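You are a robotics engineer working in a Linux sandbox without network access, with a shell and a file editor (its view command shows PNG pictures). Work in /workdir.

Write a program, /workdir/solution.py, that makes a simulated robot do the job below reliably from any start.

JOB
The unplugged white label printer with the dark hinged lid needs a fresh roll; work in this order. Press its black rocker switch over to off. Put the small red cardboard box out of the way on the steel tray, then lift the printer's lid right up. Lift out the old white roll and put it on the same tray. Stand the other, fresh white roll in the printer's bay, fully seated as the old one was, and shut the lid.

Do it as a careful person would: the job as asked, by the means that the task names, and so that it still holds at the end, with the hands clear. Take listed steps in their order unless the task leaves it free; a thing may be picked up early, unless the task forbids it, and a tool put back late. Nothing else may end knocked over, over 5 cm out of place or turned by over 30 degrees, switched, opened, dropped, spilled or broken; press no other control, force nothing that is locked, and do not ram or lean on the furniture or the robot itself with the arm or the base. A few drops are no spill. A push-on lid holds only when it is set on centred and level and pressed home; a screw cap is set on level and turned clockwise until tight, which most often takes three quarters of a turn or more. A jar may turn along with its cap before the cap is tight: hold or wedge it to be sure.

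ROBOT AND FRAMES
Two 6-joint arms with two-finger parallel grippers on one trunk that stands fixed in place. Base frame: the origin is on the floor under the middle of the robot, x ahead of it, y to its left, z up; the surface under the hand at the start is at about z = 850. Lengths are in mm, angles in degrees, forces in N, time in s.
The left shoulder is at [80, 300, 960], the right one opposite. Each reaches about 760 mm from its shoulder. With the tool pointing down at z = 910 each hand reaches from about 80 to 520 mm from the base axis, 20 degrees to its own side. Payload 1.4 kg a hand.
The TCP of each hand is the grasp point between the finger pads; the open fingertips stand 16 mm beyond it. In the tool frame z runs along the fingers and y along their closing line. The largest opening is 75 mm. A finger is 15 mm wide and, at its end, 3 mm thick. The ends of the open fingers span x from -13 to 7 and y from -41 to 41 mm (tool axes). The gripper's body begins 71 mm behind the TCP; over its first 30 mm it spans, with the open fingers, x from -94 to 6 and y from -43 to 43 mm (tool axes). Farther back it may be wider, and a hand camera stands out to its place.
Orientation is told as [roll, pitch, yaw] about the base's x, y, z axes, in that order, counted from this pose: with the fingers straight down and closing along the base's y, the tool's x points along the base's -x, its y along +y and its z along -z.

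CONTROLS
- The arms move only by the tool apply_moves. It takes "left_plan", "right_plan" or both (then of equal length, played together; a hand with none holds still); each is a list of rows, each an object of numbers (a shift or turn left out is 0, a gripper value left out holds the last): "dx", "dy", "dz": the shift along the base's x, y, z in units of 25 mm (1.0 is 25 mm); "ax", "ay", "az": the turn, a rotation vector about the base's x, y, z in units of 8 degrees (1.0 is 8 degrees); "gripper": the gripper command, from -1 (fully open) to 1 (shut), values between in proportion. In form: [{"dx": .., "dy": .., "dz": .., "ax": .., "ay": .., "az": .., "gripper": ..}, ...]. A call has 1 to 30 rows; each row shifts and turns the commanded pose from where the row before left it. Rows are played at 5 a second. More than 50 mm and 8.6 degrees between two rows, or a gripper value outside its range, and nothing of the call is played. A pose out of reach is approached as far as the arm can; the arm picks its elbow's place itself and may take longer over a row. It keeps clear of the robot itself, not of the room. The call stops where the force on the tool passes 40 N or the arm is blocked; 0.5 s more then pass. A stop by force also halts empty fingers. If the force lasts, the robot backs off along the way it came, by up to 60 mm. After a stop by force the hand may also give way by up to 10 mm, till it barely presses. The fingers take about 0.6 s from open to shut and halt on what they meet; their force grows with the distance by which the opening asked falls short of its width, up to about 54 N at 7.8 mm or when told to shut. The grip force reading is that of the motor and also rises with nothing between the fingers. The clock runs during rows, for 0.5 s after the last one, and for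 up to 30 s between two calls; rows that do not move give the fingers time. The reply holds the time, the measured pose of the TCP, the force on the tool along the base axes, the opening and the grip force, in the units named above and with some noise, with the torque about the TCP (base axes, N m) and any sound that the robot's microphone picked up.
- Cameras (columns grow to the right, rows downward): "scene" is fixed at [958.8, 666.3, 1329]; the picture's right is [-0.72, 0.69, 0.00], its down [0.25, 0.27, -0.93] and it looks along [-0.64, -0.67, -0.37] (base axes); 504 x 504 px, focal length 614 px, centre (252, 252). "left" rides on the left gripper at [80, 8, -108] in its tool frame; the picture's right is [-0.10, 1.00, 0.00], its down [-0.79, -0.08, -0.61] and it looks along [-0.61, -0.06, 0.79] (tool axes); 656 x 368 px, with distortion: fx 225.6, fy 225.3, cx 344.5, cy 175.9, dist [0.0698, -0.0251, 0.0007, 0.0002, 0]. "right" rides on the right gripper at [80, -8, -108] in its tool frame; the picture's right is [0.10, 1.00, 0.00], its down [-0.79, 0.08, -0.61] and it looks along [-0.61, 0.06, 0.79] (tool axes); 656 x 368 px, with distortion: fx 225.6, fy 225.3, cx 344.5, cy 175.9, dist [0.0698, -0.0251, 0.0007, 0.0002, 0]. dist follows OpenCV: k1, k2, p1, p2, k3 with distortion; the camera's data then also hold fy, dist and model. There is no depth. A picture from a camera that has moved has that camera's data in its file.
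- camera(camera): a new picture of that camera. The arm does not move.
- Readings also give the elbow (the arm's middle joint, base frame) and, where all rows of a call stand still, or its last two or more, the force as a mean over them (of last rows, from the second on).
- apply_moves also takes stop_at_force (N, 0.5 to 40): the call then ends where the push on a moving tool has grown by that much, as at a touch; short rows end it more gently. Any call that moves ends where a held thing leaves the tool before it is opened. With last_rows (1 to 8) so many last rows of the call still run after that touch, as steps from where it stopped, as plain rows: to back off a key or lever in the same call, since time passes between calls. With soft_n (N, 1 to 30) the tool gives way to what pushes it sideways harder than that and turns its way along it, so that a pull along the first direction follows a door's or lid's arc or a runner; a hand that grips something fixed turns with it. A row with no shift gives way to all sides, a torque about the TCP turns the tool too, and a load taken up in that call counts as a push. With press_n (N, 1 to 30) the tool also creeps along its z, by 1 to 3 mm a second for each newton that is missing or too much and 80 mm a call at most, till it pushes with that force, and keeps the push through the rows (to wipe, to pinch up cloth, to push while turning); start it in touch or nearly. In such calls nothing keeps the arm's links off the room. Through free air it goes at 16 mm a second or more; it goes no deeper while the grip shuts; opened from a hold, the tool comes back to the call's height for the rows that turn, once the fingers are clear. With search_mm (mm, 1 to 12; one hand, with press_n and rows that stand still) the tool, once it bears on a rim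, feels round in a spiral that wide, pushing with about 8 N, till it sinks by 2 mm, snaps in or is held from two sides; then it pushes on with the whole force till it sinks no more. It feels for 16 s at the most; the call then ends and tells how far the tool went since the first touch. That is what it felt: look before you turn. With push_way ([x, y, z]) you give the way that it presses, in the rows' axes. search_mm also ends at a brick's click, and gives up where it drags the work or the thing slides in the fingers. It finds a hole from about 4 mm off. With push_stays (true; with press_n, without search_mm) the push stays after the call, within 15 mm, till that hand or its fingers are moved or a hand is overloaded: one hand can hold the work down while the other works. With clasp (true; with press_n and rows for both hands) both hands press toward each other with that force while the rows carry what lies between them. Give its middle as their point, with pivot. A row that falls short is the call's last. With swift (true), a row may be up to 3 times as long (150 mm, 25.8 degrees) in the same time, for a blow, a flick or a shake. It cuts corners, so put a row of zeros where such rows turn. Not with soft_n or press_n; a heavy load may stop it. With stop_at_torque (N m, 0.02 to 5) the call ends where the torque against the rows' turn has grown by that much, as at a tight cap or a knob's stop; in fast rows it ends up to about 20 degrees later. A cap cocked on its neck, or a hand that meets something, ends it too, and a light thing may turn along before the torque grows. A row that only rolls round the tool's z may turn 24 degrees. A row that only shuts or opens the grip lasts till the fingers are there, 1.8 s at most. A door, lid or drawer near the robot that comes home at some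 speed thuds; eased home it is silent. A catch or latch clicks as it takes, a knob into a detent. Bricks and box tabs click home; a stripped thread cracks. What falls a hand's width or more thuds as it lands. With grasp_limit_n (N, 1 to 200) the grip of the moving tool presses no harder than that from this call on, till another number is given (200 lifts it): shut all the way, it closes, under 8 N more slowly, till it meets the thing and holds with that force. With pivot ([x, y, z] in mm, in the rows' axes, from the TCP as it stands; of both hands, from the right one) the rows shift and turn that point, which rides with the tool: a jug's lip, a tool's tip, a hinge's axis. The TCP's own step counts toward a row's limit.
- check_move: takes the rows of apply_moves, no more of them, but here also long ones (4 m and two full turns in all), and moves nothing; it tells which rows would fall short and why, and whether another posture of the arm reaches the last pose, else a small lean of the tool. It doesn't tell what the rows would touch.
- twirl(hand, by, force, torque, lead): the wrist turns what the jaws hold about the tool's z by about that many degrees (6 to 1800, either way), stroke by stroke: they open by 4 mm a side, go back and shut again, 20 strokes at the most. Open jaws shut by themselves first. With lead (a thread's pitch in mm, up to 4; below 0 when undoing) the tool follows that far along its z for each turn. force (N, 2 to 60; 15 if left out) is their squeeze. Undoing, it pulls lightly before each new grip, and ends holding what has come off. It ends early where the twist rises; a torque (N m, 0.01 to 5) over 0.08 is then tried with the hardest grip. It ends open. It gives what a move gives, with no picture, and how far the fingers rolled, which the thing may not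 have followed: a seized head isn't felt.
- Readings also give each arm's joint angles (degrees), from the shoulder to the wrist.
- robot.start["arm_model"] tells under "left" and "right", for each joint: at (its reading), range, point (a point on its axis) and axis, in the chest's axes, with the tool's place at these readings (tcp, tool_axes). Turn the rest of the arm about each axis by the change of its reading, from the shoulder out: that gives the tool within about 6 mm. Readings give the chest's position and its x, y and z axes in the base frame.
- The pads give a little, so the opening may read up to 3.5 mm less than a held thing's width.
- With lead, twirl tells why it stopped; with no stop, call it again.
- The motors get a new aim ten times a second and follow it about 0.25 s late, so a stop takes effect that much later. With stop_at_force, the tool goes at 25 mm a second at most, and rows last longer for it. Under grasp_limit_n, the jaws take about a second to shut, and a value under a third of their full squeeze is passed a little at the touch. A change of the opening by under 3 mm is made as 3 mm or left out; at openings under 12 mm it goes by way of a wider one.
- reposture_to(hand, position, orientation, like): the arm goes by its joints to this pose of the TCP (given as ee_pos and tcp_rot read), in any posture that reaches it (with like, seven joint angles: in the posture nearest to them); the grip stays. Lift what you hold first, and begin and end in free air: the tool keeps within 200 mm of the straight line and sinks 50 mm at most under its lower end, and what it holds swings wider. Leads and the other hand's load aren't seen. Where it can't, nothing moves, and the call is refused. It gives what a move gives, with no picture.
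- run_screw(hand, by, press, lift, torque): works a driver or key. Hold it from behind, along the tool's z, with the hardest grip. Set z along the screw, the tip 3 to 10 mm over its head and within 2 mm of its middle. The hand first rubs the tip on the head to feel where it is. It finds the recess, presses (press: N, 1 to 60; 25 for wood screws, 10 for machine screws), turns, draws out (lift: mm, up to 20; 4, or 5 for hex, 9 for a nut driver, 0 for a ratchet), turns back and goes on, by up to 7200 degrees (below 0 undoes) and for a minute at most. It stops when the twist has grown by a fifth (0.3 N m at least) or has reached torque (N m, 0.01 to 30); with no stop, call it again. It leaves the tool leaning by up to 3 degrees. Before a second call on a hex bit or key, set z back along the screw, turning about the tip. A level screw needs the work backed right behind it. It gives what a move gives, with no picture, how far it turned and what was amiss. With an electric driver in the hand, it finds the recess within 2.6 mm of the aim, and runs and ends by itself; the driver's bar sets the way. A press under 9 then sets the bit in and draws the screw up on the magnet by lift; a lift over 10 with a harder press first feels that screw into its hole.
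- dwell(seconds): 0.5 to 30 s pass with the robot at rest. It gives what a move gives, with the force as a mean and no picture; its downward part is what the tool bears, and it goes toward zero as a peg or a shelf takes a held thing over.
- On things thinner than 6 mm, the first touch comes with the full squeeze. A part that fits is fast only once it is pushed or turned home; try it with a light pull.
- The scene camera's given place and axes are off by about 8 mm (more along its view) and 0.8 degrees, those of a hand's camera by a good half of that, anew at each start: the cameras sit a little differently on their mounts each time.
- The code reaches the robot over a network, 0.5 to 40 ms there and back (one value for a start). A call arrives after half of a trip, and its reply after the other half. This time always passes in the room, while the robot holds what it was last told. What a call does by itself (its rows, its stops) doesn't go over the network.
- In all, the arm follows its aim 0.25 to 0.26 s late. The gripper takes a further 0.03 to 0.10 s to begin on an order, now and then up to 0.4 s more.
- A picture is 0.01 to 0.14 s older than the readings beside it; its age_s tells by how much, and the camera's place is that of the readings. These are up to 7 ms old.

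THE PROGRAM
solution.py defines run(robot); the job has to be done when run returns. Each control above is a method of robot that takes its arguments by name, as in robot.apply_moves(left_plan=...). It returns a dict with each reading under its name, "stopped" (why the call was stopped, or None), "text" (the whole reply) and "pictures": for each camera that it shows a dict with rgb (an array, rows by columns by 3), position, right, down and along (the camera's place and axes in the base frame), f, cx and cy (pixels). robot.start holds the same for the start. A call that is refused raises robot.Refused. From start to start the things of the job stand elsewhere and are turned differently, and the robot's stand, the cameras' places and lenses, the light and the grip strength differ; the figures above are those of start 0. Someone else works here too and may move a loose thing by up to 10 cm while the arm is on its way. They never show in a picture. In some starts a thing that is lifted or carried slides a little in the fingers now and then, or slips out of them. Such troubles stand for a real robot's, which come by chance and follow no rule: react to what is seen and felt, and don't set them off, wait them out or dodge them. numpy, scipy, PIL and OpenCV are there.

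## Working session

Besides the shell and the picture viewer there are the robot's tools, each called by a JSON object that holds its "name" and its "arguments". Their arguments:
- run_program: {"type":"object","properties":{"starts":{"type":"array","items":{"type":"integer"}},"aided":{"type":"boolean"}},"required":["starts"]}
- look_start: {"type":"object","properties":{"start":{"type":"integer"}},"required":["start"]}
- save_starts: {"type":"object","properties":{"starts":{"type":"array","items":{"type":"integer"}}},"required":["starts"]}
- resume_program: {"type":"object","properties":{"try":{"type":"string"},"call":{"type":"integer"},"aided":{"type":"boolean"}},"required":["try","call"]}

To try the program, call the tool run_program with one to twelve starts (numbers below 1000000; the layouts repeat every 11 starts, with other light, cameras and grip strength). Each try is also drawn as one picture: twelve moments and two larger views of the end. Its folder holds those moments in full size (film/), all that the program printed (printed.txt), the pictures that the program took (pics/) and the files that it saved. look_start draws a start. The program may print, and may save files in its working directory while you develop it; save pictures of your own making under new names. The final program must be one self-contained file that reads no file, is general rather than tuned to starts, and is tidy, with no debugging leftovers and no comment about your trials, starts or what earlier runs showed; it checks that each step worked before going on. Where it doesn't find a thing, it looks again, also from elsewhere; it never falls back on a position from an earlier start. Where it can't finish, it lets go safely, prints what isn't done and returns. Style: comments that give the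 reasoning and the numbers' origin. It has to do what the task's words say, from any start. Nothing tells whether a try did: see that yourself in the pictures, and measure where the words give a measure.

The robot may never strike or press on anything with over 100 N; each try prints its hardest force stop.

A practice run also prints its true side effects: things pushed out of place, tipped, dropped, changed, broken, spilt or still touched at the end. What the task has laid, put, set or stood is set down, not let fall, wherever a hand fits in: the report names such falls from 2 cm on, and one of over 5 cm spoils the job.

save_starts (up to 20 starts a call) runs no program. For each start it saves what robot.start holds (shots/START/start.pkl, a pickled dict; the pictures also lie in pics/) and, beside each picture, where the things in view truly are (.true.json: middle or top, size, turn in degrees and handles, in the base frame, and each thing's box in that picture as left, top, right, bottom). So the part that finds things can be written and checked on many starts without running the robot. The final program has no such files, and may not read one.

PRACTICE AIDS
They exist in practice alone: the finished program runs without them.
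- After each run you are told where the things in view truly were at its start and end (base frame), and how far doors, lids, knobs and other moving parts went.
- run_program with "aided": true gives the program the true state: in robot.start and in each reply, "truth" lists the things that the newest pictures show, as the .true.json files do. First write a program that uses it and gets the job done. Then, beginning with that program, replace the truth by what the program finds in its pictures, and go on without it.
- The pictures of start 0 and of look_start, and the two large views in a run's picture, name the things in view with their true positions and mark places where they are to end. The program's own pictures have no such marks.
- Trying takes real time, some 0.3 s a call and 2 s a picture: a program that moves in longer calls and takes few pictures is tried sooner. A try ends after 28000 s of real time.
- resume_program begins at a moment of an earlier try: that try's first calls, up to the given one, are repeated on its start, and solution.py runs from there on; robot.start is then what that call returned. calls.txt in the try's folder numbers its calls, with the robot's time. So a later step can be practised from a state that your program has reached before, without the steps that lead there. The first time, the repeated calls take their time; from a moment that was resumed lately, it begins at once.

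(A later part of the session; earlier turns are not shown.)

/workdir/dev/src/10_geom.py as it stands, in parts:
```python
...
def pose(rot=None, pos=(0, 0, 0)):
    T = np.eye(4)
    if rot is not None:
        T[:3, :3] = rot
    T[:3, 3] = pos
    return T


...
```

```bash
cd /workdir/dev; cat > t4.py <<'EOF'
from lib import *
R0=np.diag([-1.,1,-1])
def toolpose(r,h): return pose(Rotation.from_euler('xyz',r[h+'_tcp_rot'],degrees=True).as_matrix()@R0,r[h+'_ee_pos'])
def ik(hand,T,g):
    s=1 if hand=='left' else -1
    x,y,z=T[:3,:3].T; p=T[:3,3]
    P5=p-g[0]*z-g[1]*x
    d=P5[:2]-np.array([60,300*s]); az=np.arctan2(d[1],d[0])
    e=np.array([np.cos(az),np.sin(az),0]); n=np.array([-np.sin(az),np.cos(az),0])
    side=np.arcsin(np.clip(z@n,-1,1))
    pitch=np.arctan2(z@e,z[2])%(2*np.pi)
    r=np.hypot(*d)-20-g[2]*np.sin(pitch); h=P5[2]-960-g[2]*np.cos(pitch)
    L=np.hypot(r,h); a,b=264,g[3]
    el=np.arccos(np.clip((L*L-a*a-b*b)/(2*a*b),-1,1))
    q2=np.arctan2(r,h)-np.arctan2(b*np.sin(el),a+b*np.cos(el))
    q3=el+np.radians(g[4]); q4=pitch-q2-q3
    x0=e*np.cos(pitch)-Z*np.sin(pitch)
    roll=np.arctan2(np.cross(x0,x)@z,x0@x)
    return np.degrees([-s*az,q2,q3,q4,np.pi/2+s*side,-s*roll])
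D={i:pickle.load(open(f'../runs/005_start{i}/mov.pkl','rb')) for i in(1,2,4)}
A=[(h,toolpose(r,h),np.delete(r[h+'_joint angles'],2)) for M in D.values() for h,_,_,r,_ in M]
A=[a for a in A if a[2][2]>40]
f=least_squares(lambda g:np.concatenate([ik(h,T,g)-q for h,T,q in A]),[166.5,43.5,73.9,252.3,13.77]); g=f.x
print(g.round(3).tolist(),f.fun.reshape(-1,6).std(0).round(3).tolist(),f.fun.reshape(-1,6).mean(0).round(3).tolist())
np.set_printoptions(precision=2)
for i,M in D.items():
    prev=None; print(i)
    for h,R,p,r,tag in M:
        q=np.delete(r[h+'_joint angles'],2); qc=ik(h,pose(R,p),g)
        if tag in('s','m') and (i==1 or tag=='m'): print(tag,'cmd',qc-pc,'moved',q-prev,'preload',qc-q,'perr',np.round(r[h+'_ee_pos']-p,1),r[h+'_contact_force'])
        prev=q;pc=qc
EOF
python3 t4.py
```

```text
[166.121, 44.012, 74.178, 252.254, 13.758] [0.037, 0.043, 0.057, 0.057, 0.051, 0.045] [0.003, 0.002, 0.003, 0.003, -0.002, -0.002]
1
s cmd [-0.16  0.52 -0.48 -0.03 -0.1  -0.12] moved [-0.1  0.1  0.   0.  -0.1  0. ] preload [-0.   -0.06 -0.37 -0.13 -0.19 -0.33] perr [-1.6 -1.  -2.7] [1.5, 0.9, 1.4]
s cmd [-0.15  0.52 -0.49 -0.02 -0.1  -0.12] moved [-0.1  0.1  0.  -0.1 -0.1 -0.1] preload [-0.06  0.36 -0.85 -0.05 -0.19 -0.35] perr [-3.5 -1.6 -3.3] [-3.8, -0.6, -1.1]
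s cmd [-0.15  0.52 -0.49 -0.02 -0.1  -0.12] moved [ 0.   0.5 -0.4  0.1  0.1  0. ] preload [-0.21  0.38 -0.94 -0.17 -0.39 -0.46] perr [-4.2 -0.8 -3.8] [-3.8, -0.4, -1.6]
s cmd [-0.15  0.52 -0.5  -0.01 -0.1  -0.11] moved [-0.2  0.5 -0.6 -0.1 -0.2 -0.1] preload [-0.16  0.39 -0.84 -0.08 -0.28 -0.48] perr [-3.9 -0.8 -3.1] [-3.7, 0.1, -2.9]
s cmd [-0.15  0.52 -0.5  -0.01 -0.09 -0.11] moved [-0.1  0.5 -0.5  0.   0.  -0.1] preload [-0.2   0.41 -0.84 -0.09 -0.37 -0.49] perr [-3.8 -0.7 -3.4] [-3.5, -1.0, -1.6]
s cmd [ 0.15 -0.52  0.5   0.01  0.09  0.11] moved [ 0.   0.   0.  -0.2  0.   0. ] preload [-0.06 -0.11 -0.34  0.12 -0.28 -0.38] perr [-0.9 -0.5 -3. ] [0.7, 0.8, 0.9]
s cmd [ 0.15 -0.52  0.5   0.01  0.1   0.11] moved [0.1 0.  0.1 0.  0.  0. ] preload [-0.01 -0.62  0.06  0.13 -0.19 -0.26] perr [ 1.2  0.2 -2.8] [3.2, 0.6, 1.3]
s cmd [ 0.15 -0.52  0.49  0.02  0.1   0.12] moved [ 0.  -0.7  0.5  0.   0.   0. ] preload [ 0.14 -0.44  0.05  0.15 -0.09 -0.15] perr [ 1.1 -0.4 -2.2] [3.7, 0.9, 1.5]
s cmd [ 0.15 -0.52  0.49  0.02  0.1   0.12] moved [ 0.1 -0.5  0.5  0.   0.   0. ] preload [ 0.2  -0.46  0.03  0.17  0.01 -0.03] perr [ 1.5 -0.9 -2. ] [4.4, 2.0, 2.7]
s cmd [ 0.16 -0.52  0.48  0.03  0.1   0.12] moved [ 0.1 -0.6  0.6  0.   0.   0. ] preload [ 0.25 -0.37 -0.09  0.2   0.11  0.09] perr [ 1.1 -1.4 -3. ] [3.0, 0.4, 2.1]
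s cmd [ 0.16 -0.52  0.48  0.03  0.1   0.12] moved [ 0.2 -0.5  0.5  0.1  0.   0.1] preload [ 0.21 -0.39 -0.11  0.13  0.21  0.11] perr [ 0.8 -0.9 -2.4] [5.6, -0.1, 2.0]
s cmd [ 0.16 -0.52  0.47  0.04  0.1   0.12] moved [ 0.  -0.7  0.5 -0.1  0.   0.1] preload [ 0.37 -0.2  -0.14  0.27  0.31  0.14] perr [ 1.  -1.3 -2.1] [3.7, 0.7, 0.9]
s cmd [ 0.16 -0.51  0.47  0.04  0.1   0.13] moved [ 0.3 -0.5  0.6  0.1  0.1  0.1] preload [ 0.24 -0.22 -0.28  0.21  0.32  0.16] perr [ 0.4 -0.8 -2.1] [4.4, 0.8, 1.5]
s cmd [ 0.17 -0.51  0.46  0.05  0.11  0.13] moved [ 0.3 -0.3  0.3 -0.1  0.1  0.3] preload [ 0.1  -0.43 -0.12  0.36  0.33 -0.01] perr [ 0.6  0.8 -2.7] [2.7, 0.0, 1.7]
s cmd [-0.17  0.51 -0.46 -0.05 -0.11 -0.13] moved [-0.1  0.   0.   0.  -0.1  0. ] preload [ 0.04  0.08 -0.58  0.31  0.32 -0.14] perr [-1.4  0.1 -2.9] [-0.5, -0.3, -1.0]
s cmd [-0.16  0.51 -0.47 -0.04 -0.1  -0.13] moved [-0.2  0.1  0.   0.   0.  -0.1] preload [ 0.07  0.5  -1.04  0.27  0.21 -0.16] perr [-3.2 -0.8 -3.4] [-2.5, -1.1, -1.3]
s cmd [-0.16  0.52 -0.47 -0.04 -0.1  -0.12] moved [ 0.   0.4 -0.2  0.   0.   0. ] preload [-0.09  0.61 -1.31  0.23  0.11 -0.29] perr [-4.6 -0.5 -4.2] [-4.1, -0.5, -4.3]
s cmd [-0.16  0.52 -0.48 -0.03 -0.1  -0.12] moved [-0.2  0.5 -0.5  0.   0.   0. ] preload [-0.05  0.63 -1.29  0.2   0.01 -0.41] perr [-4.6 -0.8 -3.9] [-4.4, -0.8, -2.2]
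s cmd [ 0.45  0.18 -0.16 -0.04  0.29  0.34] moved [ 0.3  0.1 -0.1  0.   0.1  0. ] preload [ 0.1   0.71 -1.35  0.16  0.2  -0.06] perr [-4.7 -1.7 -3.9] [-3.7, -1.4, -2.5]
s cmd [ 0.45  0.18 -0.16 -0.04  0.29  0.34] moved [ 0.4  0.2 -0.2  0.   0.1  0.2] preload [ 0.15  0.69 -1.31  0.12  0.38  0.08] perr [-4.5 -1.5 -4.3] [-3.0, -1.8, -1.8]
s cmd [ 0.44  0.19 -0.17 -0.03  0.28  0.34] moved [ 0.2  0.3 -0.2  0.   0.1  0.2] preload [ 0.39  0.57 -1.28  0.09  0.57  0.22] perr [-4.2 -2.7 -4.4] [-2.7, -2.6, -2.2]
s cmd [ 0.44  0.19 -0.17 -0.03  0.28  0.34] moved [ 0.5  0.1 -0.1  0.   0.3  0.3] preload [ 0.33  0.66 -1.35  0.06  0.55  0.26] perr [-4.7 -2.8 -4.9] [-2.4, -2.5, -1.4]
s cmd [ 0.44  0.19 -0.18 -0.03  0.28  0.34] moved [ 0.4  0.1 -0.2  0.   0.3  0.4] preload [ 0.37  0.76 -1.33  0.03  0.53  0.2 ] perr [-4.6 -2.7 -3.6] [-2.6, -1.9, -2.4]
s cmd [-0.44 -0.19  0.18  0.03 -0.28 -0.34] moved [-0.1  0.   0.   0.   0.  -0.1] preload [ 0.03  0.56 -1.15  0.06  0.25 -0.04] perr [-4.1 -1.4 -3.7] [-3.1, -1.2, -1.6]
s cmd [-0.44 -0.19  0.17  0.03 -0.28 -0.34] moved [-0.2  0.   0.   0.  -0.1  0. ] preload [-0.21  0.37 -0.98  0.09  0.07 -0.38] perr [-3.7  0.1 -3.8] [-2.7, -0.5, -1.6]
s cmd [-0.44 -0.19  0.17  0.03 -0.28 -0.34] moved [-0.6  0.  -0.1  0.   0.  -0.4] preload [-0.05  0.19 -0.71  0.12 -0.22 -0.32] perr [-2.4 -1.  -3.7] [-3.7, 0.3, -1.3]
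s cmd [-0.45 -0.18  0.16  0.04 -0.29 -0.34] moved [-0.4  0.   0.1  0.  -0.2 -0.3] preload [-0.1   0.01 -0.65  0.16 -0.3  -0.36] perr [-1.6 -0.2 -3.8] [-1.0, -0.1, -0.5]
s cmd [-0.45 -0.18  0.16  0.04 -0.29 -0.34] moved [-0.5  0.   0.   0.  -0.3 -0.4] preload [-0.05 -0.17 -0.49  0.2  -0.29 -0.31] perr [-0.6 -0.5 -3.6] [1.3, 1.7, -0.2]
s cmd [-0.45 -0.17  0.15  0.04 -0.29 -0.35] moved [-0.4  0.   0.   0.  -0.3 -0.3] preload [-0.1  -0.34 -0.33  0.24 -0.28 -0.36] perr [ 0.  -0.2 -3.5] [1.8, 2.3, -0.3]
s cmd [-0.45 -0.17  0.15  0.04 -0.29 -0.35] moved [-0.5  0.   0.   0.  -0.3 -0.3] preload [-0.05 -0.51 -0.18  0.28 -0.27 -0.4 ] perr [ 0.6  0.2 -3.6] [1.8, 1.1, -0.3]
s cmd [-0.46 -0.16  0.14  0.05 -0.29 -0.35] moved [-0.4 -0.2  0.   0.  -0.3 -0.4] preload [-0.11 -0.47 -0.04  0.33 -0.26 -0.36] perr [ 1.5  0.8 -2.8] [4.6, 2.8, 2.6]
s cmd [-0.46 -0.16  0.14  0.05 -0.29 -0.35] moved [-0.5 -0.1  0.   0.  -0.3 -0.4] preload [-0.07 -0.53  0.1   0.38 -0.25 -0.31] perr [ 2.1  0.4 -1.6] [2.8, 0.9, 1.2]
s cmd [ 0.46  0.16 -0.14 -0.05  0.29  0.35] moved [0.1 0.  0.  0.  0.1 0. ] preload [ 0.29 -0.37 -0.04  0.33 -0.06  0.04] perr [ 1.9 -1.5 -1.8] [2.0, 0.5, 0.2]
s cmd [ 0.46  0.16 -0.14 -0.05  0.29  0.35] moved [0.3 0.  0.1 0.  0.  0.2] preload [ 0.45 -0.21 -0.28  0.28  0.23  0.2 ] perr [ 0.9 -2.  -2.2] [2.9, -0.2, 1.1]
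s cmd [ 0.45  0.17 -0.15 -0.04  0.29  0.35] moved [0.6 0.  0.  0.  0.1 0.3] preload [ 0.3  -0.04 -0.43  0.24  0.42  0.24] perr [-0.3 -1.  -2.5] [0.6, -0.9, 1.1]
s cmd [ 0.45  0.17 -0.15 -0.04  0.29  0.35] moved [0.4 0.  0.  0.  0.2 0.4] preload [ 0.35  0.13 -0.59  0.2   0.51  0.19] perr [-1.  -1.  -2.3] [-1.6, -0.9, -0.1]
s cmd [ 0.    0.   -0.57  0.57  0.    0.  ] moved [0. 0. 0. 0. 0. 0.] preload [ 0.35  0.13 -1.16  0.77  0.51  0.19] perr [-1.  -1.  -4.7] [-2.1, -0.8, -2.3]
s cmd [ 0.    0.01 -0.57  0.57  0.    0.  ] moved [ 0.   0.  -0.8  0.6  0.   0. ] preload [ 0.35  0.14 -0.93  0.73  0.51  0.19] perr [-0.5 -1.  -3.7] [-1.8, -1.9, -2.5]
s cmd [ 0.    0.01 -0.58  0.57  0.    0.  ] moved [ 0.   0.  -0.6  0.7  0.   0. ] preload [ 0.35  0.15 -0.91  0.6   0.51  0.19] perr [-1.  -1.  -3.8] [-0.2, -1.4, -1.3]
s cmd [ 0.    0.02 -0.58  0.57  0.    0.  ] moved [ 0.   0.  -0.6  0.5  0.   0. ] preload [ 0.35  0.17 -0.89  0.67  0.51  0.19] perr [-0.8 -1.  -3.6] [-2.5, -1.5, -2.7]
s cmd [ 0.    0.02 -0.59  0.57  0.    0.  ] moved [ 0.   0.  -0.5  0.4  0.   0. ] preload [ 0.35  0.19 -0.98  0.83  0.51  0.19] perr [-0.6 -0.9 -3.9] [-2.3, -1.7, -2.1]
s cmd [ 0.   -0.02  0.59 -0.57  0.    0.  ] moved [0. 0. 0. 0. 0. 0.] preload [ 0.35  0.17 -0.39  0.27  0.51  0.19] perr [-0.4 -1.3 -1.5] [-1.3, -1.7, -0.8]
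s cmd [ 0.   -0.02  0.58 -0.57  0.    0.  ] moved [ 0.   0.   0.2 -0.4  0.   0. ] preload [ 0.35  0.15 -0.01  0.1   0.51  0.19] perr [ 0.3 -0.6  0.9] [4.1, -0.5, 4.7]
s cmd [ 0.   -0.01  0.58 -0.57  0.    0.  ] moved [ 0.   0.   0.5 -0.4  0.   0. ] preload [ 0.35  0.14  0.07 -0.07  0.51  0.19] perr [ 0.3 -0.7  1.2] [1.9, 0.5, 2.8]
s cmd [ 0.   -0.01  0.57 -0.57  0.    0.  ] moved [ 0.1  0.   0.5 -0.5  0.   0. ] preload [ 0.25  0.13  0.14 -0.13  0.51  0.19] perr [ 0.  -0.7  1. ] [2.9, 0.4, 2.9]
s cmd [ 0.   -0.    0.57 -0.57  0.    0.  ] moved [-0.1  0.   0.5 -0.6  0.   0. ] preload [ 0.35  0.13  0.21 -0.1   0.51  0.19] perr [ 0.6 -0.6  1.8] [3.0, 0.6, 4.0]
s cmd [ 0.    0.    0.56 -0.57  0.    0.  ] moved [ 0.1  0.   0.6 -0.5  0.   0. ] preload [ 0.25  0.13  0.18 -0.17  0.51  0.19] perr [ 0.3 -0.6  1.6] [0.6, -0.5, 2.2]
s cmd [ 0.    0.01  0.56 -0.57  0.    0.  ] moved [ 0.   0.   0.7 -0.7  0.   0. ] preload [ 0.25  0.14  0.04 -0.04  0.51  0.19] perr [ 0.  -0.5  1.1] [0.5, -0.5, 3.5]
s cmd [ 0.    0.02  0.55 -0.57  0.    0.  ] moved [ 0.   0.   0.5 -0.5  0.   0. ] preload [ 0.25  0.16  0.09 -0.11  0.51  0.19] perr [ 0.  -0.6  1.5] [0.8, -0.4, 2.1]
s cmd [ 0.    0.02  0.55 -0.57  0.    0.  ] moved [ 0.   0.   0.9 -0.8  0.1  0.1] preload [ 0.25  0.18 -0.26  0.12  0.41  0.09] perr [-0.6 -0.3 -0.5] [-1.0, -0.9, -0.3]
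s cmd [ 0.   -0.02 -0.55  0.57  0.    0.  ] moved [0.1 0.  0.  0.1 0.  0. ] preload [ 0.15  0.16 -0.81  0.59  0.41  0.09] perr [-0.8 -0.2 -2.9] [-1.0, -1.4, -1.3]
s cmd [ 0.   -0.02 -0.55  0.57  0.    0.  ] moved [0.  0.  0.  0.3 0.  0. ] preload [ 0.15  0.14 -1.36  0.86  0.41  0.09] perr [-1.9 -0.5 -6. ] [-1.0, -0.8, -2.3]
s cmd [ 0.   -0.01 -0.56  0.57  0.    0.  ] moved [ 0.   0.  -0.7  0.6  0.   0. ] preload [ 0.15  0.13 -1.22  0.83  0.41  0.09] perr [-1.6 -0.7 -5.7] [-3.2, -2.6, -3.6]
s cmd [ 0.   -0.   -0.56  0.57  0.    0.  ] moved [ 0.   0.  -0.7  0.6  0.   0. ] preload [ 0.15  0.13 -1.09  0.8   0.41  0.09] perr [-1.1 -0.5 -4.9] [-1.2, -1.6, -1.2]
m cmd [-0.47  0.29 -2.45  2.19 -0.3  -0.36] moved [-0.3  0.  -2.3  2.3 -0.1  0. ] preload [-0.02  0.41 -1.24  0.69  0.21 -0.27] perr [-2.1  0.1 -4. ] [-2.2, 0.2, -3.0]
m cmd [-1.08 -0.49  1.39 -0.84 -0.69 -0.83] moved [-0.9  0.   0.6 -0.4 -0.2 -0.7] preload [-0.2  -0.07 -0.45  0.25 -0.28 -0.4 ] perr [-0.8  0.5 -2.5] [1.1, 1.9, 1.0]
m cmd [ 2.78  5.3  -1.47 -3.97  1.78  2.14] moved [ 2.4  4.7 -0.8 -3.6  1.1  1.6] preload [ 0.19  0.52 -1.12 -0.12  0.4   0.14] perr [-4.5 -2.  -3.5] [-3.7, -1.9, -3.4]
m cmd [-1.76 -9.67  6.43  3.33 -1.13 -1.35] moved [-1.6 -8.7  5.6  2.  -0.5 -0.9] preload [ 0.03 -0.45 -0.29  1.21 -0.23 -0.31] perr [ 3.6  0.5 -2.3] [3.0, 1.5, 1.6]
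m cmd [ 2.33 -2.77  6.67 -4.    1.49  1.79] moved [ 2.1 -2.9  6.7 -2.9  0.8  1.3] preload [ 0.26 -0.32 -0.33  0.11  0.47  0.18] perr [-0.7 -0.4 -3.4] [3.4, 1.4, 2.1]
m cmd [-2.62  4.52 -6.95  2.55 -1.68 -2.01] moved [-2.3  3.7 -5.7  1.4 -1.  -1.5] preload [-0.06  0.5  -1.58  1.26 -0.21 -0.33] perr [-1.9 -0.5 -4.5] [-5.8, -0.3, -4.5]
m cmd [ 3.15  5.25 -5.45  0.06  2.02  2.42] moved [ 2.8  5.1 -5.4  0.2  1.4  2. ] preload [ 0.29  0.66 -1.63  1.12  0.41  0.09] perr [-2.1 -1.4 -4. ] [-3.2, -1.7, -3.2]
m cmd [-5.26  1.2  -2.86  1.94 -3.37 -4.05] moved [-5.   1.2 -3.2  2.3 -2.7 -3.7] preload [ 0.03  0.65 -1.29  0.76 -0.26 -0.26] perr [-2.6 -1.3 -2.7] [-6.6, -0.6, -3.7]
m cmd [ 2.35 -0.67  4.42 -3.9   1.5   1.81] moved [ 2.2 -0.1  3.4 -3.3  0.9  1.5] preload [ 0.18  0.09 -0.27  0.15  0.34  0.05] perr [-0.6 -0.1 -1. ] [2.7, 0.1, 1.8]
m cmd [ 0.19 -6.29  2.51  3.77  0.12  0.14] moved [ 0.4 -5.9  2.6  2.9  0.2  0.3] preload [-0.03 -0.3  -0.37  1.03  0.26 -0.11] perr [ 2.3  2.1 -2.3] [1.7, 0.0, 1.2]
m cmd [ 0.79 -0.02  1.32 -1.34  0.51  0.61] moved [ 0.4 -0.1  1.1 -0.3  0.2  0.3] preload [ 0.36 -0.22 -0.15 -0.01  0.57  0.21] perr [-0.4 -0.8 -2.8] [3.0, 0.0, 1.8]
m cmd [-0.34  5.25 -6.54  1.3  -0.22 -0.26] moved [ 0.   4.4 -5.4  0.5  0.1  0.1] preload [ 0.02  0.63 -1.29  0.79  0.25 -0.16] perr [-2.4  0.2 -2.6] [-3.3, -1.3, -2.8]
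m cmd [ 0.21 -4.    2.23  1.76  0.13  0.16] moved [ 0.2 -2.8  0.8  1.9  0.   0.1] preload [ 0.03 -0.57  0.14  0.66  0.39 -0.1 ] perr [ 3.5  1.8 -0.9] [4.2, -0.2, 0.9]
m cmd [-4.85  5.83 -8.02  2.53 -3.1  -3.74] moved [-4.7  4.5 -6.4  2.3 -2.4 -3.5] preload [-0.12  0.76 -1.48  0.88 -0.31 -0.34] perr [-2.7 -0.4 -2.8] [-3.9, 0.2, -2.5]
2
m cmd [-0.38  0.4  -2.62  2.28 -0.24 -0.3 ] moved [-0.3  0.  -2.6  2.4  0.  -0.1] preload [ 0.09  0.45 -0.82  0.42  0.06 -0.19] perr [-1.7 -0.2 -1.1] [0.5, 0.8, 0.7]
m cmd [-1.01 -0.23  1.17 -0.78 -0.63 -0.8 ] moved [-0.8  0.   0.3 -0.3 -0.3 -0.5] preload [-0.12  0.22  0.06 -0.06 -0.27 -0.49] perr [-0.5  0.3  1.6] [1.9, 0.6, 2.3]
m cmd [ 3.18  4.53 -1.35 -3.64  1.99  2.52] moved [ 2.7  4.  -0.2 -3.6  1.3  1.9] preload [ 0.36  0.74 -1.09 -0.1   0.42  0.13] perr [-4.6 -2.1 -1.8] [-3.9, -2.0, -2.0]
m cmd [-2.96 -9.01  7.09  2.34 -1.86 -2.34] moved [-2.5 -7.9  6.2  1.4 -1.2 -1.8] preload [-0.1  -0.37 -0.2   0.85 -0.23 -0.42] perr [ 2.7  0.3 -1.7] [4.1, 0.8, 1.4]
m cmd [ 1.52 -3.13  7.46 -4.55  0.95  1.21] moved [ 1.1 -3.2  7.7 -3.9  0.3  0.6] preload [ 0.32 -0.3  -0.44  0.19  0.42  0.19] perr [-0.5 -1.  -4.2] [4.1, -0.6, 1.5]
m cmd [-1.49  4.9  -8.02  3.35 -0.93 -1.18] moved [-1.   3.9 -7.1  2.5 -0.2 -0.5] preload [-0.17  0.69 -1.36  1.04 -0.31 -0.49] perr [-2.1  0.5 -2.5] [-5.0, -0.2, -3.4]
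m cmd [ 3.55  4.38 -5.22  0.34  2.23  2.81] moved [ 3.2  4.4 -5.4  0.5  1.6  2.3] preload [ 0.19  0.67 -1.18  0.89  0.32  0.02] perr [-1.8 -0.6 -1.2] [-3.9, -1.1, -2.9]
m cmd [-4.48  2.43 -4.5   2.72 -2.81 -3.55] moved [-4.2  2.3 -4.2  2.6 -2.3 -3.1] preload [-0.1   0.81 -1.49  1.   -0.19 -0.43] perr [-2.6  0.1 -1.5] [-4.1, 0.9, -2.2]
m cmd [ 1.97 -1.24  5.21 -4.27  1.23  1.57] moved [ 1.6 -0.1  4.1 -3.4  0.7  1.1] preload [ 0.28 -0.34 -0.38  0.13  0.34  0.04] perr [-0.6 -0.9 -3.9] [4.7, 0.1, 1.4]
m cmd [-0.75 -6.16  3.31  2.97 -0.47 -0.6 ] moved [-0.4 -6.   3.2  2.1 -0.1 -0.2] preload [-0.08 -0.5  -0.28  1.   -0.03 -0.36] perr [ 3.   1.4 -2.6] [3.6, 1.7, 0.8]
m cmd [ 0.69 -0.19  1.51 -1.42  0.43  0.55] moved [ 0.3 -0.4  1.5 -0.5  0.1  0.1] preload [ 0.31 -0.3  -0.27  0.09  0.3   0.09] perr [-0.3 -1.4 -3.5] [4.0, 0.1, 2.2]
m cmd [ 0.49  5.2  -7.26  1.98  0.31  0.39] moved [ 0.7  4.2 -6.2  1.1  0.3  0.4] preload [ 0.1   0.71 -1.32  0.97  0.31  0.08] perr [-1.9 -0.3 -1.4] [-4.5, -2.2, -2.8]
m cmd [-0.42 -3.97  2.78  1.25 -0.26 -0.33] moved [-0.3 -2.8  1.6  1.3  0.   0. ] preload [-0.01 -0.46 -0.14  0.92  0.05 -0.25] perr [ 3.5  1.1 -1.7] [6.3, 2.0, 2.3]
m cmd [ -3.43   6.91 -10.19   3.84  -2.14  -2.74] moved [-3.2  5.7 -9.1  3.8 -1.8 -2.5] preload [-0.25  0.75 -1.23  0.95 -0.29 -0.5 ] perr [-2.   0.9 -1.1] [-5.4, 0.5, -3.9]
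4
m cmd [-0.38  0.4  -2.62  2.28 -0.24 -0.3 ] moved [-0.2  0.1 -2.7  2.3  0.   0. ] preload [-0.11  0.45 -0.92  0.62  0.06 -0.19] perr [-1.8  1.  -1.6] [-3.6, 0.2, -2.6]
m cmd [-1.01 -0.23  1.17 -0.78 -0.63 -0.8 ] moved [-0.8 -0.1  0.1 -0.1 -0.2 -0.4] preload [-0.32  0.32  0.16 -0.06 -0.37 -0.59] perr [-0.3  1.4  2.5] [0.0, 1.1, 0.8]
m cmd [ 3.18  4.53 -1.35 -3.64  1.99  2.52] moved [ 2.7  4.4 -0.4 -3.4  1.3  1.8] preload [ 0.16  0.44 -0.79 -0.3   0.32  0.13] perr [-4.8 -0.9 -2.5] [-1.9, -1.1, -0.5]
m cmd [-2.96 -9.01  7.09  2.34 -1.86 -2.34] moved [-2.7 -7.9  6.2  1.3 -1.2 -1.7] preload [-0.1  -0.67  0.1   0.75 -0.33 -0.52] perr [ 3.4  0.7 -2.4] [3.6, 0.3, 1.1]
m cmd [ 1.52 -3.13  7.46 -4.55  0.95  1.21] moved [ 1.1 -3.2  7.7 -3.7  0.2  0.4] preload [ 0.32 -0.6  -0.14 -0.11  0.42  0.29] perr [-0.2 -1.3 -4.5] [3.0, -0.7, 0.9]
m cmd [-1.49  4.9  -8.02  3.35 -0.93 -1.18] moved [-1.   3.9 -7.   2.4 -0.1 -0.3] preload [-0.17  0.39 -1.16  0.84 -0.41 -0.59] perr [-1.5  0.5 -2.9] [-3.5, 1.0, -2.4]
m cmd [ 3.55  4.38 -5.22  0.34  2.23  2.81] moved [ 3.1  4.1 -5.1  0.3  1.4  2. ] preload [ 0.29  0.67 -1.28  0.89  0.42  0.22] perr [-2.1 -1.1 -2.2] [-3.5, -1.1, -2.9]
m cmd [-4.48  2.43 -4.5   2.72 -2.81 -3.55] moved [-4.   2.5 -4.5  2.7 -2.  -2.8] preload [-0.2   0.61 -1.29  0.9  -0.39 -0.53] perr [-1.9  0.2 -2.9] [-4.3, 0.1, -1.9]
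m cmd [ 1.97 -1.24  5.21 -4.27  1.23  1.57] moved [ 1.6 -0.1  4.1 -3.2  0.5  0.8] preload [ 0.18 -0.54 -0.18 -0.17  0.34  0.24] perr [-0.7 -0.7 -5.1] [4.1, -0.1, 1.5]
m cmd [-0.75 -6.16  3.31  2.97 -0.47 -0.6 ] moved [-0.3 -6.1  3.2  2.1  0.   0. ] preload [-0.28 -0.6  -0.08  0.7  -0.13 -0.36] perr [ 2.6  2.1 -2.3] [6.0, 0.7, 2.4]
m cmd [ 0.69 -0.19  1.51 -1.42  0.43  0.55] moved [ 0.3 -0.2  1.4 -0.6  0.1  0.1] preload [ 0.11 -0.6   0.03 -0.11  0.2   0.09] perr [-0.3  0.1 -4.3] [4.0, -0.8, 2.9]
m cmd [ 0.49  5.2  -7.26  1.98  0.31  0.39] moved [ 0.5  4.1 -6.3  1.2  0.2  0.4] preload [ 0.1   0.51 -0.92  0.67  0.31  0.08] perr [-1.5 -0.2 -1.1] [-3.7, 0.2, -1.9]
m cmd [-0.42 -3.97  2.78  1.25 -0.26 -0.33] moved [-0.2 -3.   2.   1.1  0.   0. ] preload [-0.11 -0.46 -0.14  0.82  0.05 -0.25] perr [ 2.6  1.7 -2.8] [3.9, -0.1, 1.6]
m cmd [ -3.43   6.91 -10.19   3.84  -2.14  -2.74] moved [-3.4  5.7 -9.   3.9 -1.7 -2.4] preload [-0.15  0.75 -1.33  0.75 -0.39 -0.6 ] perr [-2.9  0.4 -1.7] [-8.5, 0.0, -4.7]
```

```bash
cd /workdir && ls -la . dev dev/src runs && cat dev/src/10_geom.py dev/src/30_view.py
```

```text
.:
total 32
drwxr-xr-x  7 agent agent 4096 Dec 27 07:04 .
drwxr-xr-x 22 root  root  4096 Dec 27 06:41 ..
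drwxr-xr-x  3 agent agent 4096 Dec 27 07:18 dev
drwxr-xr-x  2 agent agent 4096 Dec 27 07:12 pics
drwxr-xr-x  7 agent agent 4096 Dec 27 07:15 runs
drwxr-xr-x 33 agent agent 4096 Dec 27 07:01 shots
-rw-r--r--  1 agent agent 3424 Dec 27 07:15 solution.py
drwxr-xr-x  3 agent agent 4096 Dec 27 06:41 start0

dev:
total 68
drwxr-xr-x 3 agent agent 4096 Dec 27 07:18 .
drwxr-xr-x 7 agent agent 4096 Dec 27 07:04 ..
-rw-r--r-- 1 agent agent 4053 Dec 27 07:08 ba0.py
-rw-r--r-- 1 agent agent 1714 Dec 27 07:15 base.py
-rw-r--r-- 1 agent agent 1108 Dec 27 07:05 e1.py
-rw-r--r-- 1 agent agent 1710 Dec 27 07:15 e2.py
-rw-r--r-- 1 agent agent 2419 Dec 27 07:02 kin.py
-rw-r--r-- 1 agent agent 1958 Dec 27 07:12 lib.py
-rw-r--r-- 1 agent agent  639 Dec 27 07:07 mont.py
-rw-r--r-- 1 agent agent 2704 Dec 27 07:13 refine.py
-rw-r--r-- 1 agent agent 1150 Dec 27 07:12 shapes0.py
drwxr-xr-x 2 agent agent 4096 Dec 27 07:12 src
-rw-r--r-- 1 agent agent  860 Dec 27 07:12 t1.py
-rw-r--r-- 1 agent agent 2435 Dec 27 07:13 t2.py
-rw-r--r-- 1 agent agent 1129 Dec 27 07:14 t3.py
-rw-r--r-- 1 agent agent 1681 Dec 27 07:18 t4.py
-rw-r--r-- 1 agent agent  890 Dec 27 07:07 zoom.py

dev/src:
total 24
drwxr-xr-x 2 agent agent 4096 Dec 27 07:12 .
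drwxr-xr-x 3 agent agent 4096 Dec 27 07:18 ..
-rw-r--r-- 1 agent agent 4091 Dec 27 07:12 10_geom.py
-rw-r--r-- 1 agent agent 9059 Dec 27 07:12 30_view.py

runs:
total 28
drwxr-xr-x 7 agent agent 4096 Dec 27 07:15 .
drwxr-xr-x 7 agent agent 4096 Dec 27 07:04 ..
drwxr-xr-x 4 agent agent 4096 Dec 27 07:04 003_start3
drwxr-xr-x 4 agent agent 4096 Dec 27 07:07 004_start3
drwxr-xr-x 4 agent agent 4096 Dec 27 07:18 005_start1
drwxr-xr-x 4 agent agent 4096 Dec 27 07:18 005_start2
drwxr-xr-x 4 agent agent 4096 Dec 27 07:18 005_start4
import itertools

import cv2
import numpy as np
from scipy.ndimage import map_coordinates
from scipy.optimize import least_squares
from scipy.spatial import ConvexHull
from scipy.spatial.transform import Rotation

# ---------------------------------------------------------------------------
# Poses are 4x4 matrices; lengths are in mm, angles in degrees.
# ---------------------------------------------------------------------------
X, Y, Z = np.eye(3)
norm = np.linalg.norm
inv = np.linalg.inv


def pose(rot=None, pos=(0, 0, 0)):
    T = np.eye(4)
    if rot is not None:
        T[:3, :3] = rot
    T[:3, 3] = pos
    return T


def turn(vec):
    return Rotation.from_rotvec(vec, degrees=True).as_matrix()


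def rotvec(rot):
    return Rotation.from_matrix(rot).as_rotvec(degrees=True)


def shift(*vec):
    return pose(None, vec[0] if len(vec) == 1 else vec)


def about(vec, pivot):
    """The motion that turns by the rotation vector about the pivot."""
    rot = turn(vec)
    return pose(rot, pivot - rot @ pivot)


def level(pos, yaw=0.0):
    return pose(turn(Z * yaw), pos)


def yaw_of(T):
    return np.degrees(np.arctan2(T[1, 0], T[0, 0]))


def at(T, points=(0, 0, 0)):
    return np.asarray(points, float) @ T[:3, :3].T + T[:3, 3]


def unit(v):
    return v / norm(v, axis=-1, keepdims=True)


def gap(a, b):
    """Shift and rotation vector that take pose a to pose b."""
    return b[:3, 3] - a[:3, 3], rotvec(b[:3, :3] @ a[:3, :3].T)


def blend(a, b, t):
    d, w = gap(a, b)
    return pose(turn(w * t) @ a[:3, :3], at(a) + d * t)


def grid(*axes):
    return np.array(list(itertools.product(*axes)), float)


class Solid:
    """A convex part. Its tint names the channel in which it is brighter than
    what lies round it; a part without a tint only hides others."""

    def __init__(self, corners, tint=None):
        self.corners, self.tint = np.asarray(corners, float), tint
        hull = ConvexHull(self.corners)
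        self.faces = hull.equations
        self.planes = np.unique(hull.equations.round(5), axis=0)
        self.edges = np.array([(i, j, *np.delete(hull.simplices[i], k))
                               for i, row in enumerate(hull.neighbors) for k, j in enumerate(row)])

    def moved(self, T):
        return Solid(at(T, self.corners), self.tint)

    def depth(self, points):
        """How far the points lie outside (a lower bound; negative inside)."""
        return (points @ self.planes[:, :3].T + self.planes[:, 3]).max(-1)

    def outline(self, eye, step):
        """Points on the silhouette, `step` radians apart, each with the
        edge's direction and the way out of the silhouette."""
        front = self.faces[:, :3] @ eye + self.faces[:, 3] > 0
        rim = self.edges[front[self.edges[:, 0]] & ~front[self.edges[:, 1]]]
        out = [np.zeros((0, 9))]
        for a, b in self.corners[rim[:, 2:]]:
            angle = norm(unit(a - eye) - unit(b - eye))
            if angle > 0.4 * step:
                n = max(1, int(angle / step))
                away = unit(np.cross(a - eye, b - eye))
                away *= np.sign(away @ (a - self.corners.mean(0)))
                points = a + np.outer((np.arange(n) + 0.5) / n, b - a)
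                out.append(np.c_[points, np.tile(np.r_[unit(b - a), away], (n, 1))])
        return np.vstack(out)

    def hides(self, eye, points):
        """Whether the sight line to each point runs through the part."""
        start = self.planes[:, :3] @ eye + self.planes[:, 3] + 0.3   # grazing lines pass
        slope = (points - eye) @ self.planes[:, :3].T
        t = -start / np.where(abs(slope) < 1e-9, 1e-9, slope)
        enter = np.where(slope < 0, t, 0).max(1)
        leave = np.where(slope >= 0, t, 1).min(1)
        return np.maximum(enter, 0) < np.minimum(leave, 1)


def block(xs, ys, zs, tint=None, frame=np.eye(4)):
    return Solid(at(frame, grid(xs, ys, zs)), tint)


def drum(radius, zs, tint=None, sides=28):
    angles = np.arange(sides) * 2 * np.pi / sides
    return Solid([(radius * np.cos(a), radius * np.sin(a), z) for a in angles for z in zs], tint)


# ---------------------------------------------------------------------------
# Seeing: outlines of known shapes are fitted to the edges of a picture.
# ---------------------------------------------------------------------------
# Each tint is a mix of R, G and B, scaled so that a clear edge of that kind
# has a slope of 1 a pixel or more under the room's yellow light.
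TINTS = {"dark": np.array([-0.5, -0.5, 0]) / 9, "white": np.array([1, -0.72, 0.15]) / 4.5,
         "blue": np.array([-1, 0, 1]) / 7, "red": np.array([1, -1.5, 0]) / 9,
         "core": np.array([0, -0.6, -0.4]) / 7, "steel": np.array([1, -1.1, 0.1]) / 2.5}


class View:
    """A picture and the pose of its camera (x right, y down, z along)."""

    def __init__(self, picture):
        self.rgb = picture["rgb"].astype(np.float32)
        self.focal = np.array([picture["f"], picture.get("fy", picture["f"])])
        self.centre = np.array([picture["cx"], picture["cy"]])
        self.dist = np.array(picture.get("dist", np.zeros(5)), float)
        axes = np.array([picture["right"], picture["down"], picture["along"]]).T
        self.given = pose(Rotation.from_matrix(axes).as_matrix(), picture["position"])
        self.pose = self.given
        self.open = np.ones(self.rgb.shape[:2], np.uint8)   # 0 where the own gripper is
        self.others = []                                    # solids that may stand in the way
        self._channels = {}

    def channel(self, tint, blur=0.7):
        if (tint, blur) not in self._channels:
            mixed = self.rgb @ TINTS[tint].astype(np.float32)
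            self._channels[tint, blur] = cv2.GaussianBlur(mixed, (0, 0), blur)
        return self._channels[tint, blur]

    def project(self, points):
        """Pixels of points; far outside the picture for what the lens cannot
        see (its polynomial folds back beyond a radius of 1.9)."""
        p = (points - self.pose[:3, 3]) @ self.pose[:3, :3]
        xy = p[..., :2] / np.maximum(p[..., 2:], 1e-3)
        x, y = xy[..., 0], xy[..., 1]
        r2 = np.minimum(x * x + y * y, 3.6)
        k1, k2, p1, p2, k3 = self.dist
        gain = 1 + r2 * (k1 + r2 * (k2 + r2 * k3))
        skew = np.stack([2 * p1 * x * y + p2 * (r2 + 2 * x * x), p1 * (r2 + 2 * y * y) + 2 * p2 * x * y], -1)
        return np.clip((xy * gain[..., None] + skew * (r2 < 3.6)[..., None]) * self.focal + self.centre, -3e3, 3e3)

    def rays(self, pixels):
        matrix = np.array([[self.focal[0], 0, self.centre[0]], [0, self.focal[1], self.centre[1]], [0, 0, 1]])
        xy = cv2.undistortPoints(np.array(pixels, float).reshape(-1, 1, 2), matrix, self.dist)[:, 0]
        return unit(np.c_[xy, np.ones(len(xy))]) @ self.pose[:3, :3].T

    def on_level(self, pixels, z):
        """Where the pixels' rays meet the height z (10 m off if they never do)."""
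        rays, eye = self.rays(pixels), at(self.pose)
        reach = (z - eye[2]) / np.where(abs(rays[:, 2]) < 1e-6, 1e-6, rays[:, 2])
        return eye + rays * np.where(reach > 0, np.minimum(reach, 1e4), 1e4)[:, None]

    def shows(self, pixels):
        h, w = self.open.shape
        u, v = np.rint(pixels).astype(int).T
        inside = (u > 2) & (u < w - 3) & (v > 2) & (v < h - 3)
        return (inside & (self.open[np.clip(v, 0, h - 1), np.clip(u, 0, w - 1)] > 0)).T

    def sees(self, points):
        seen = self.shows(self.project(points))
        for solid in self.others:
            seen &= ~solid.hides(at(self.pose), points)
        return seen

    def colours(self, points):
        u, v = self.project(points).T
        return np.stack([map_coordinates(self.rgb[..., c], [v, u], order=1, mode="nearest").T for c in range(3)], -1)

    def blobs(self, mask, least):
        """Pixel lists of the mask's patches, the largest first."""
        _, labels, stats, _ = cv2.connectedComponentsWithStats(mask.astype(np.uint8) & self.open)
        areas = stats[:, cv2.CC_STAT_AREA]
        return [np.argwhere(labels == i)[:, ::-1] for i in np.argsort(-areas) if i and areas[i] >= least]


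class Outline:
    """The visible edge points of a shape that stands at pose T."""

    def __init__(self, view, shape, T, spacing=3.5):
        eye = at(inv(T), at(view.pose))
        rows, tints = [], []
        for part in shape:
            if part.tint:
                found = part.outline(eye, spacing / view.focal[0])
                for other in shape:
                    if other is not part:
                        found = found[~other.hides(eye, found[:, :3])]
                rows.append(found)
                tints += [part.tint] * len(found)
        rows = np.vstack(rows)
        points = at(T, rows[:, :3])
        keep = view.sees(points)
        self.view, self.share = view, keep.mean() if len(keep) else 0.0
        self.points, self.tints, rows = points[keep], np.array(tints)[keep], rows[keep]
        self.pixels = view.project(self.points)
        self.along = unit(view.project(self.points + rows[:, 3:6] @ T[:3, :3].T * 0.2) - self.pixels)
        outside = view.project(self.points + rows[:, 6:] @ T[:3, :3].T * 0.2) - self.pixels
        self.normals = self.along[:, ::-1] * (1, -1)
        self.normals *= np.sign((self.normals * outside).sum(1))[:, None]

    def sample(self, pixels, blur):
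        """Each point's own channel at pixels[point, ...]."""
        values = np.zeros(pixels.shape[:-1])
        for tint in set(self.tints):
            own = self.tints == tint
            values[own] = map_coordinates(self.view.channel(tint, blur), [pixels[own][..., 1], pixels[own][..., 0]],
                                          order=1, mode="nearest")
        return values

    def edges(self, reach):
        """Offset (pixels, outward) and strength (0 to 1) of the best edge
        within reach of each point; near edges are preferred."""
        t = np.arange(-reach - 1, reach + 1.1, 0.5)
        line = self.pixels[:, None] + self.normals[:, None] * t[:, None]
        profile = np.mean([self.sample(line + self.along[:, None] * s, 0.7) for s in (-1, 0, 1)], 0)
        slope = (profile[:, :-2] - profile[:, 2:]) * self.view.shows(line[:, 1:-1])
        left, mid, right = slope[:, :-2], slope[:, 1:-1], slope[:, 2:]
        peaks = (mid >= left) & (mid >= right) & (mid > 0)
        best = (peaks * np.sqrt(np.clip(mid, 0, 4)) / (1 + (t[2:-2] / reach) ** 2)).argmax(1)
        pick = np.arange(len(best)), best
        bend = np.minimum(left[pick] - 2 * mid[pick] + right[pick], -1e-6)
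        offset = t[2:-2][best] + np.clip(0.25 * (left[pick] - right[pick]) / bend, -0.5, 0.5)
        return offset, np.clip(mid[pick], 0, 1) * peaks[pick]

    def scores(self, motions, blur):
        """How well the outline lies on edges after each of many motions."""
        moved = np.einsum("mij,nj->nmi", motions[:, :3, :3], self.points) + motions[:, :3, 3]
        pixels = self.view.project(moved)
        step = self.normals[:, None] * blur
        contrast = self.sample(pixels - step, blur) - self.sample(pixels + step, blur)
        return (np.clip(contrast / 2, -0.3, 1) * self.view.shows(pixels)).mean(0)


class Fit:
    """A shape's pose, moved till its outline lies on the picture's edges.

    The pose may turn about `pivot` and shift, along the base's axes, by about
    `sigma` (3 angles, 3 lengths) from `prior`. `match` is the share of the
    visible outline that was found, `count` the number of those points and
    `info` the inverse covariance of the six motions."""

    def __init__(self, view, shape, T, sigma, pivot=None, prior=None, reaches=(7, 5, 3, 2, 2)):
        prior = T if prior is None else prior
        local = at(inv(prior), at(prior) if pivot is None else pivot)
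        self.pose, self.match, self.count, self.share = T, 0.0, 0, 0.0
        stiffness = np.diag(1 / np.square(sigma, dtype=float))
        for reach in reaches:
            line = Outline(view, shape, T)
            if len(line.points) < 8:
                return
            offset, strength = line.edges(reach)
            centre = at(T, local)
            moves = [np.cross(np.radians(a), line.points - centre) for a in (X, Y, Z)] + [X, Y, Z]
            slopes = np.stack([((view.project(line.points + 0.05 * m) - line.pixels) * line.normals).sum(1) / 0.05
                               for m in moves], 1)
            moved = np.r_[gap(prior, T)[1], centre - at(prior, local)]
            step = np.zeros(6)
            for scale in reach * np.array([0.6, 0.4, 0.3, 0.3]):
                # Neighbouring points err alike, so each counts as 1.5 px of noise.
                weight = strength / (1 + ((offset - slopes @ step) / scale) ** 2) ** 2 / 1.5 ** 2
                self.info = slopes.T @ (slopes * weight[:, None])
                step = np.linalg.solve(self.info + stiffness, slopes.T @ (weight * offset) - stiffness @ moved)
            T = shift(step[3:]) @ about(step[:3], centre) @ T
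        found = (abs(offset - slopes @ step) < 1.2) * np.clip(2 * strength - 0.3, 0, 1)
        self.pose, self.match, self.count, self.share = T, found.mean(), found.sum(), line.share
```

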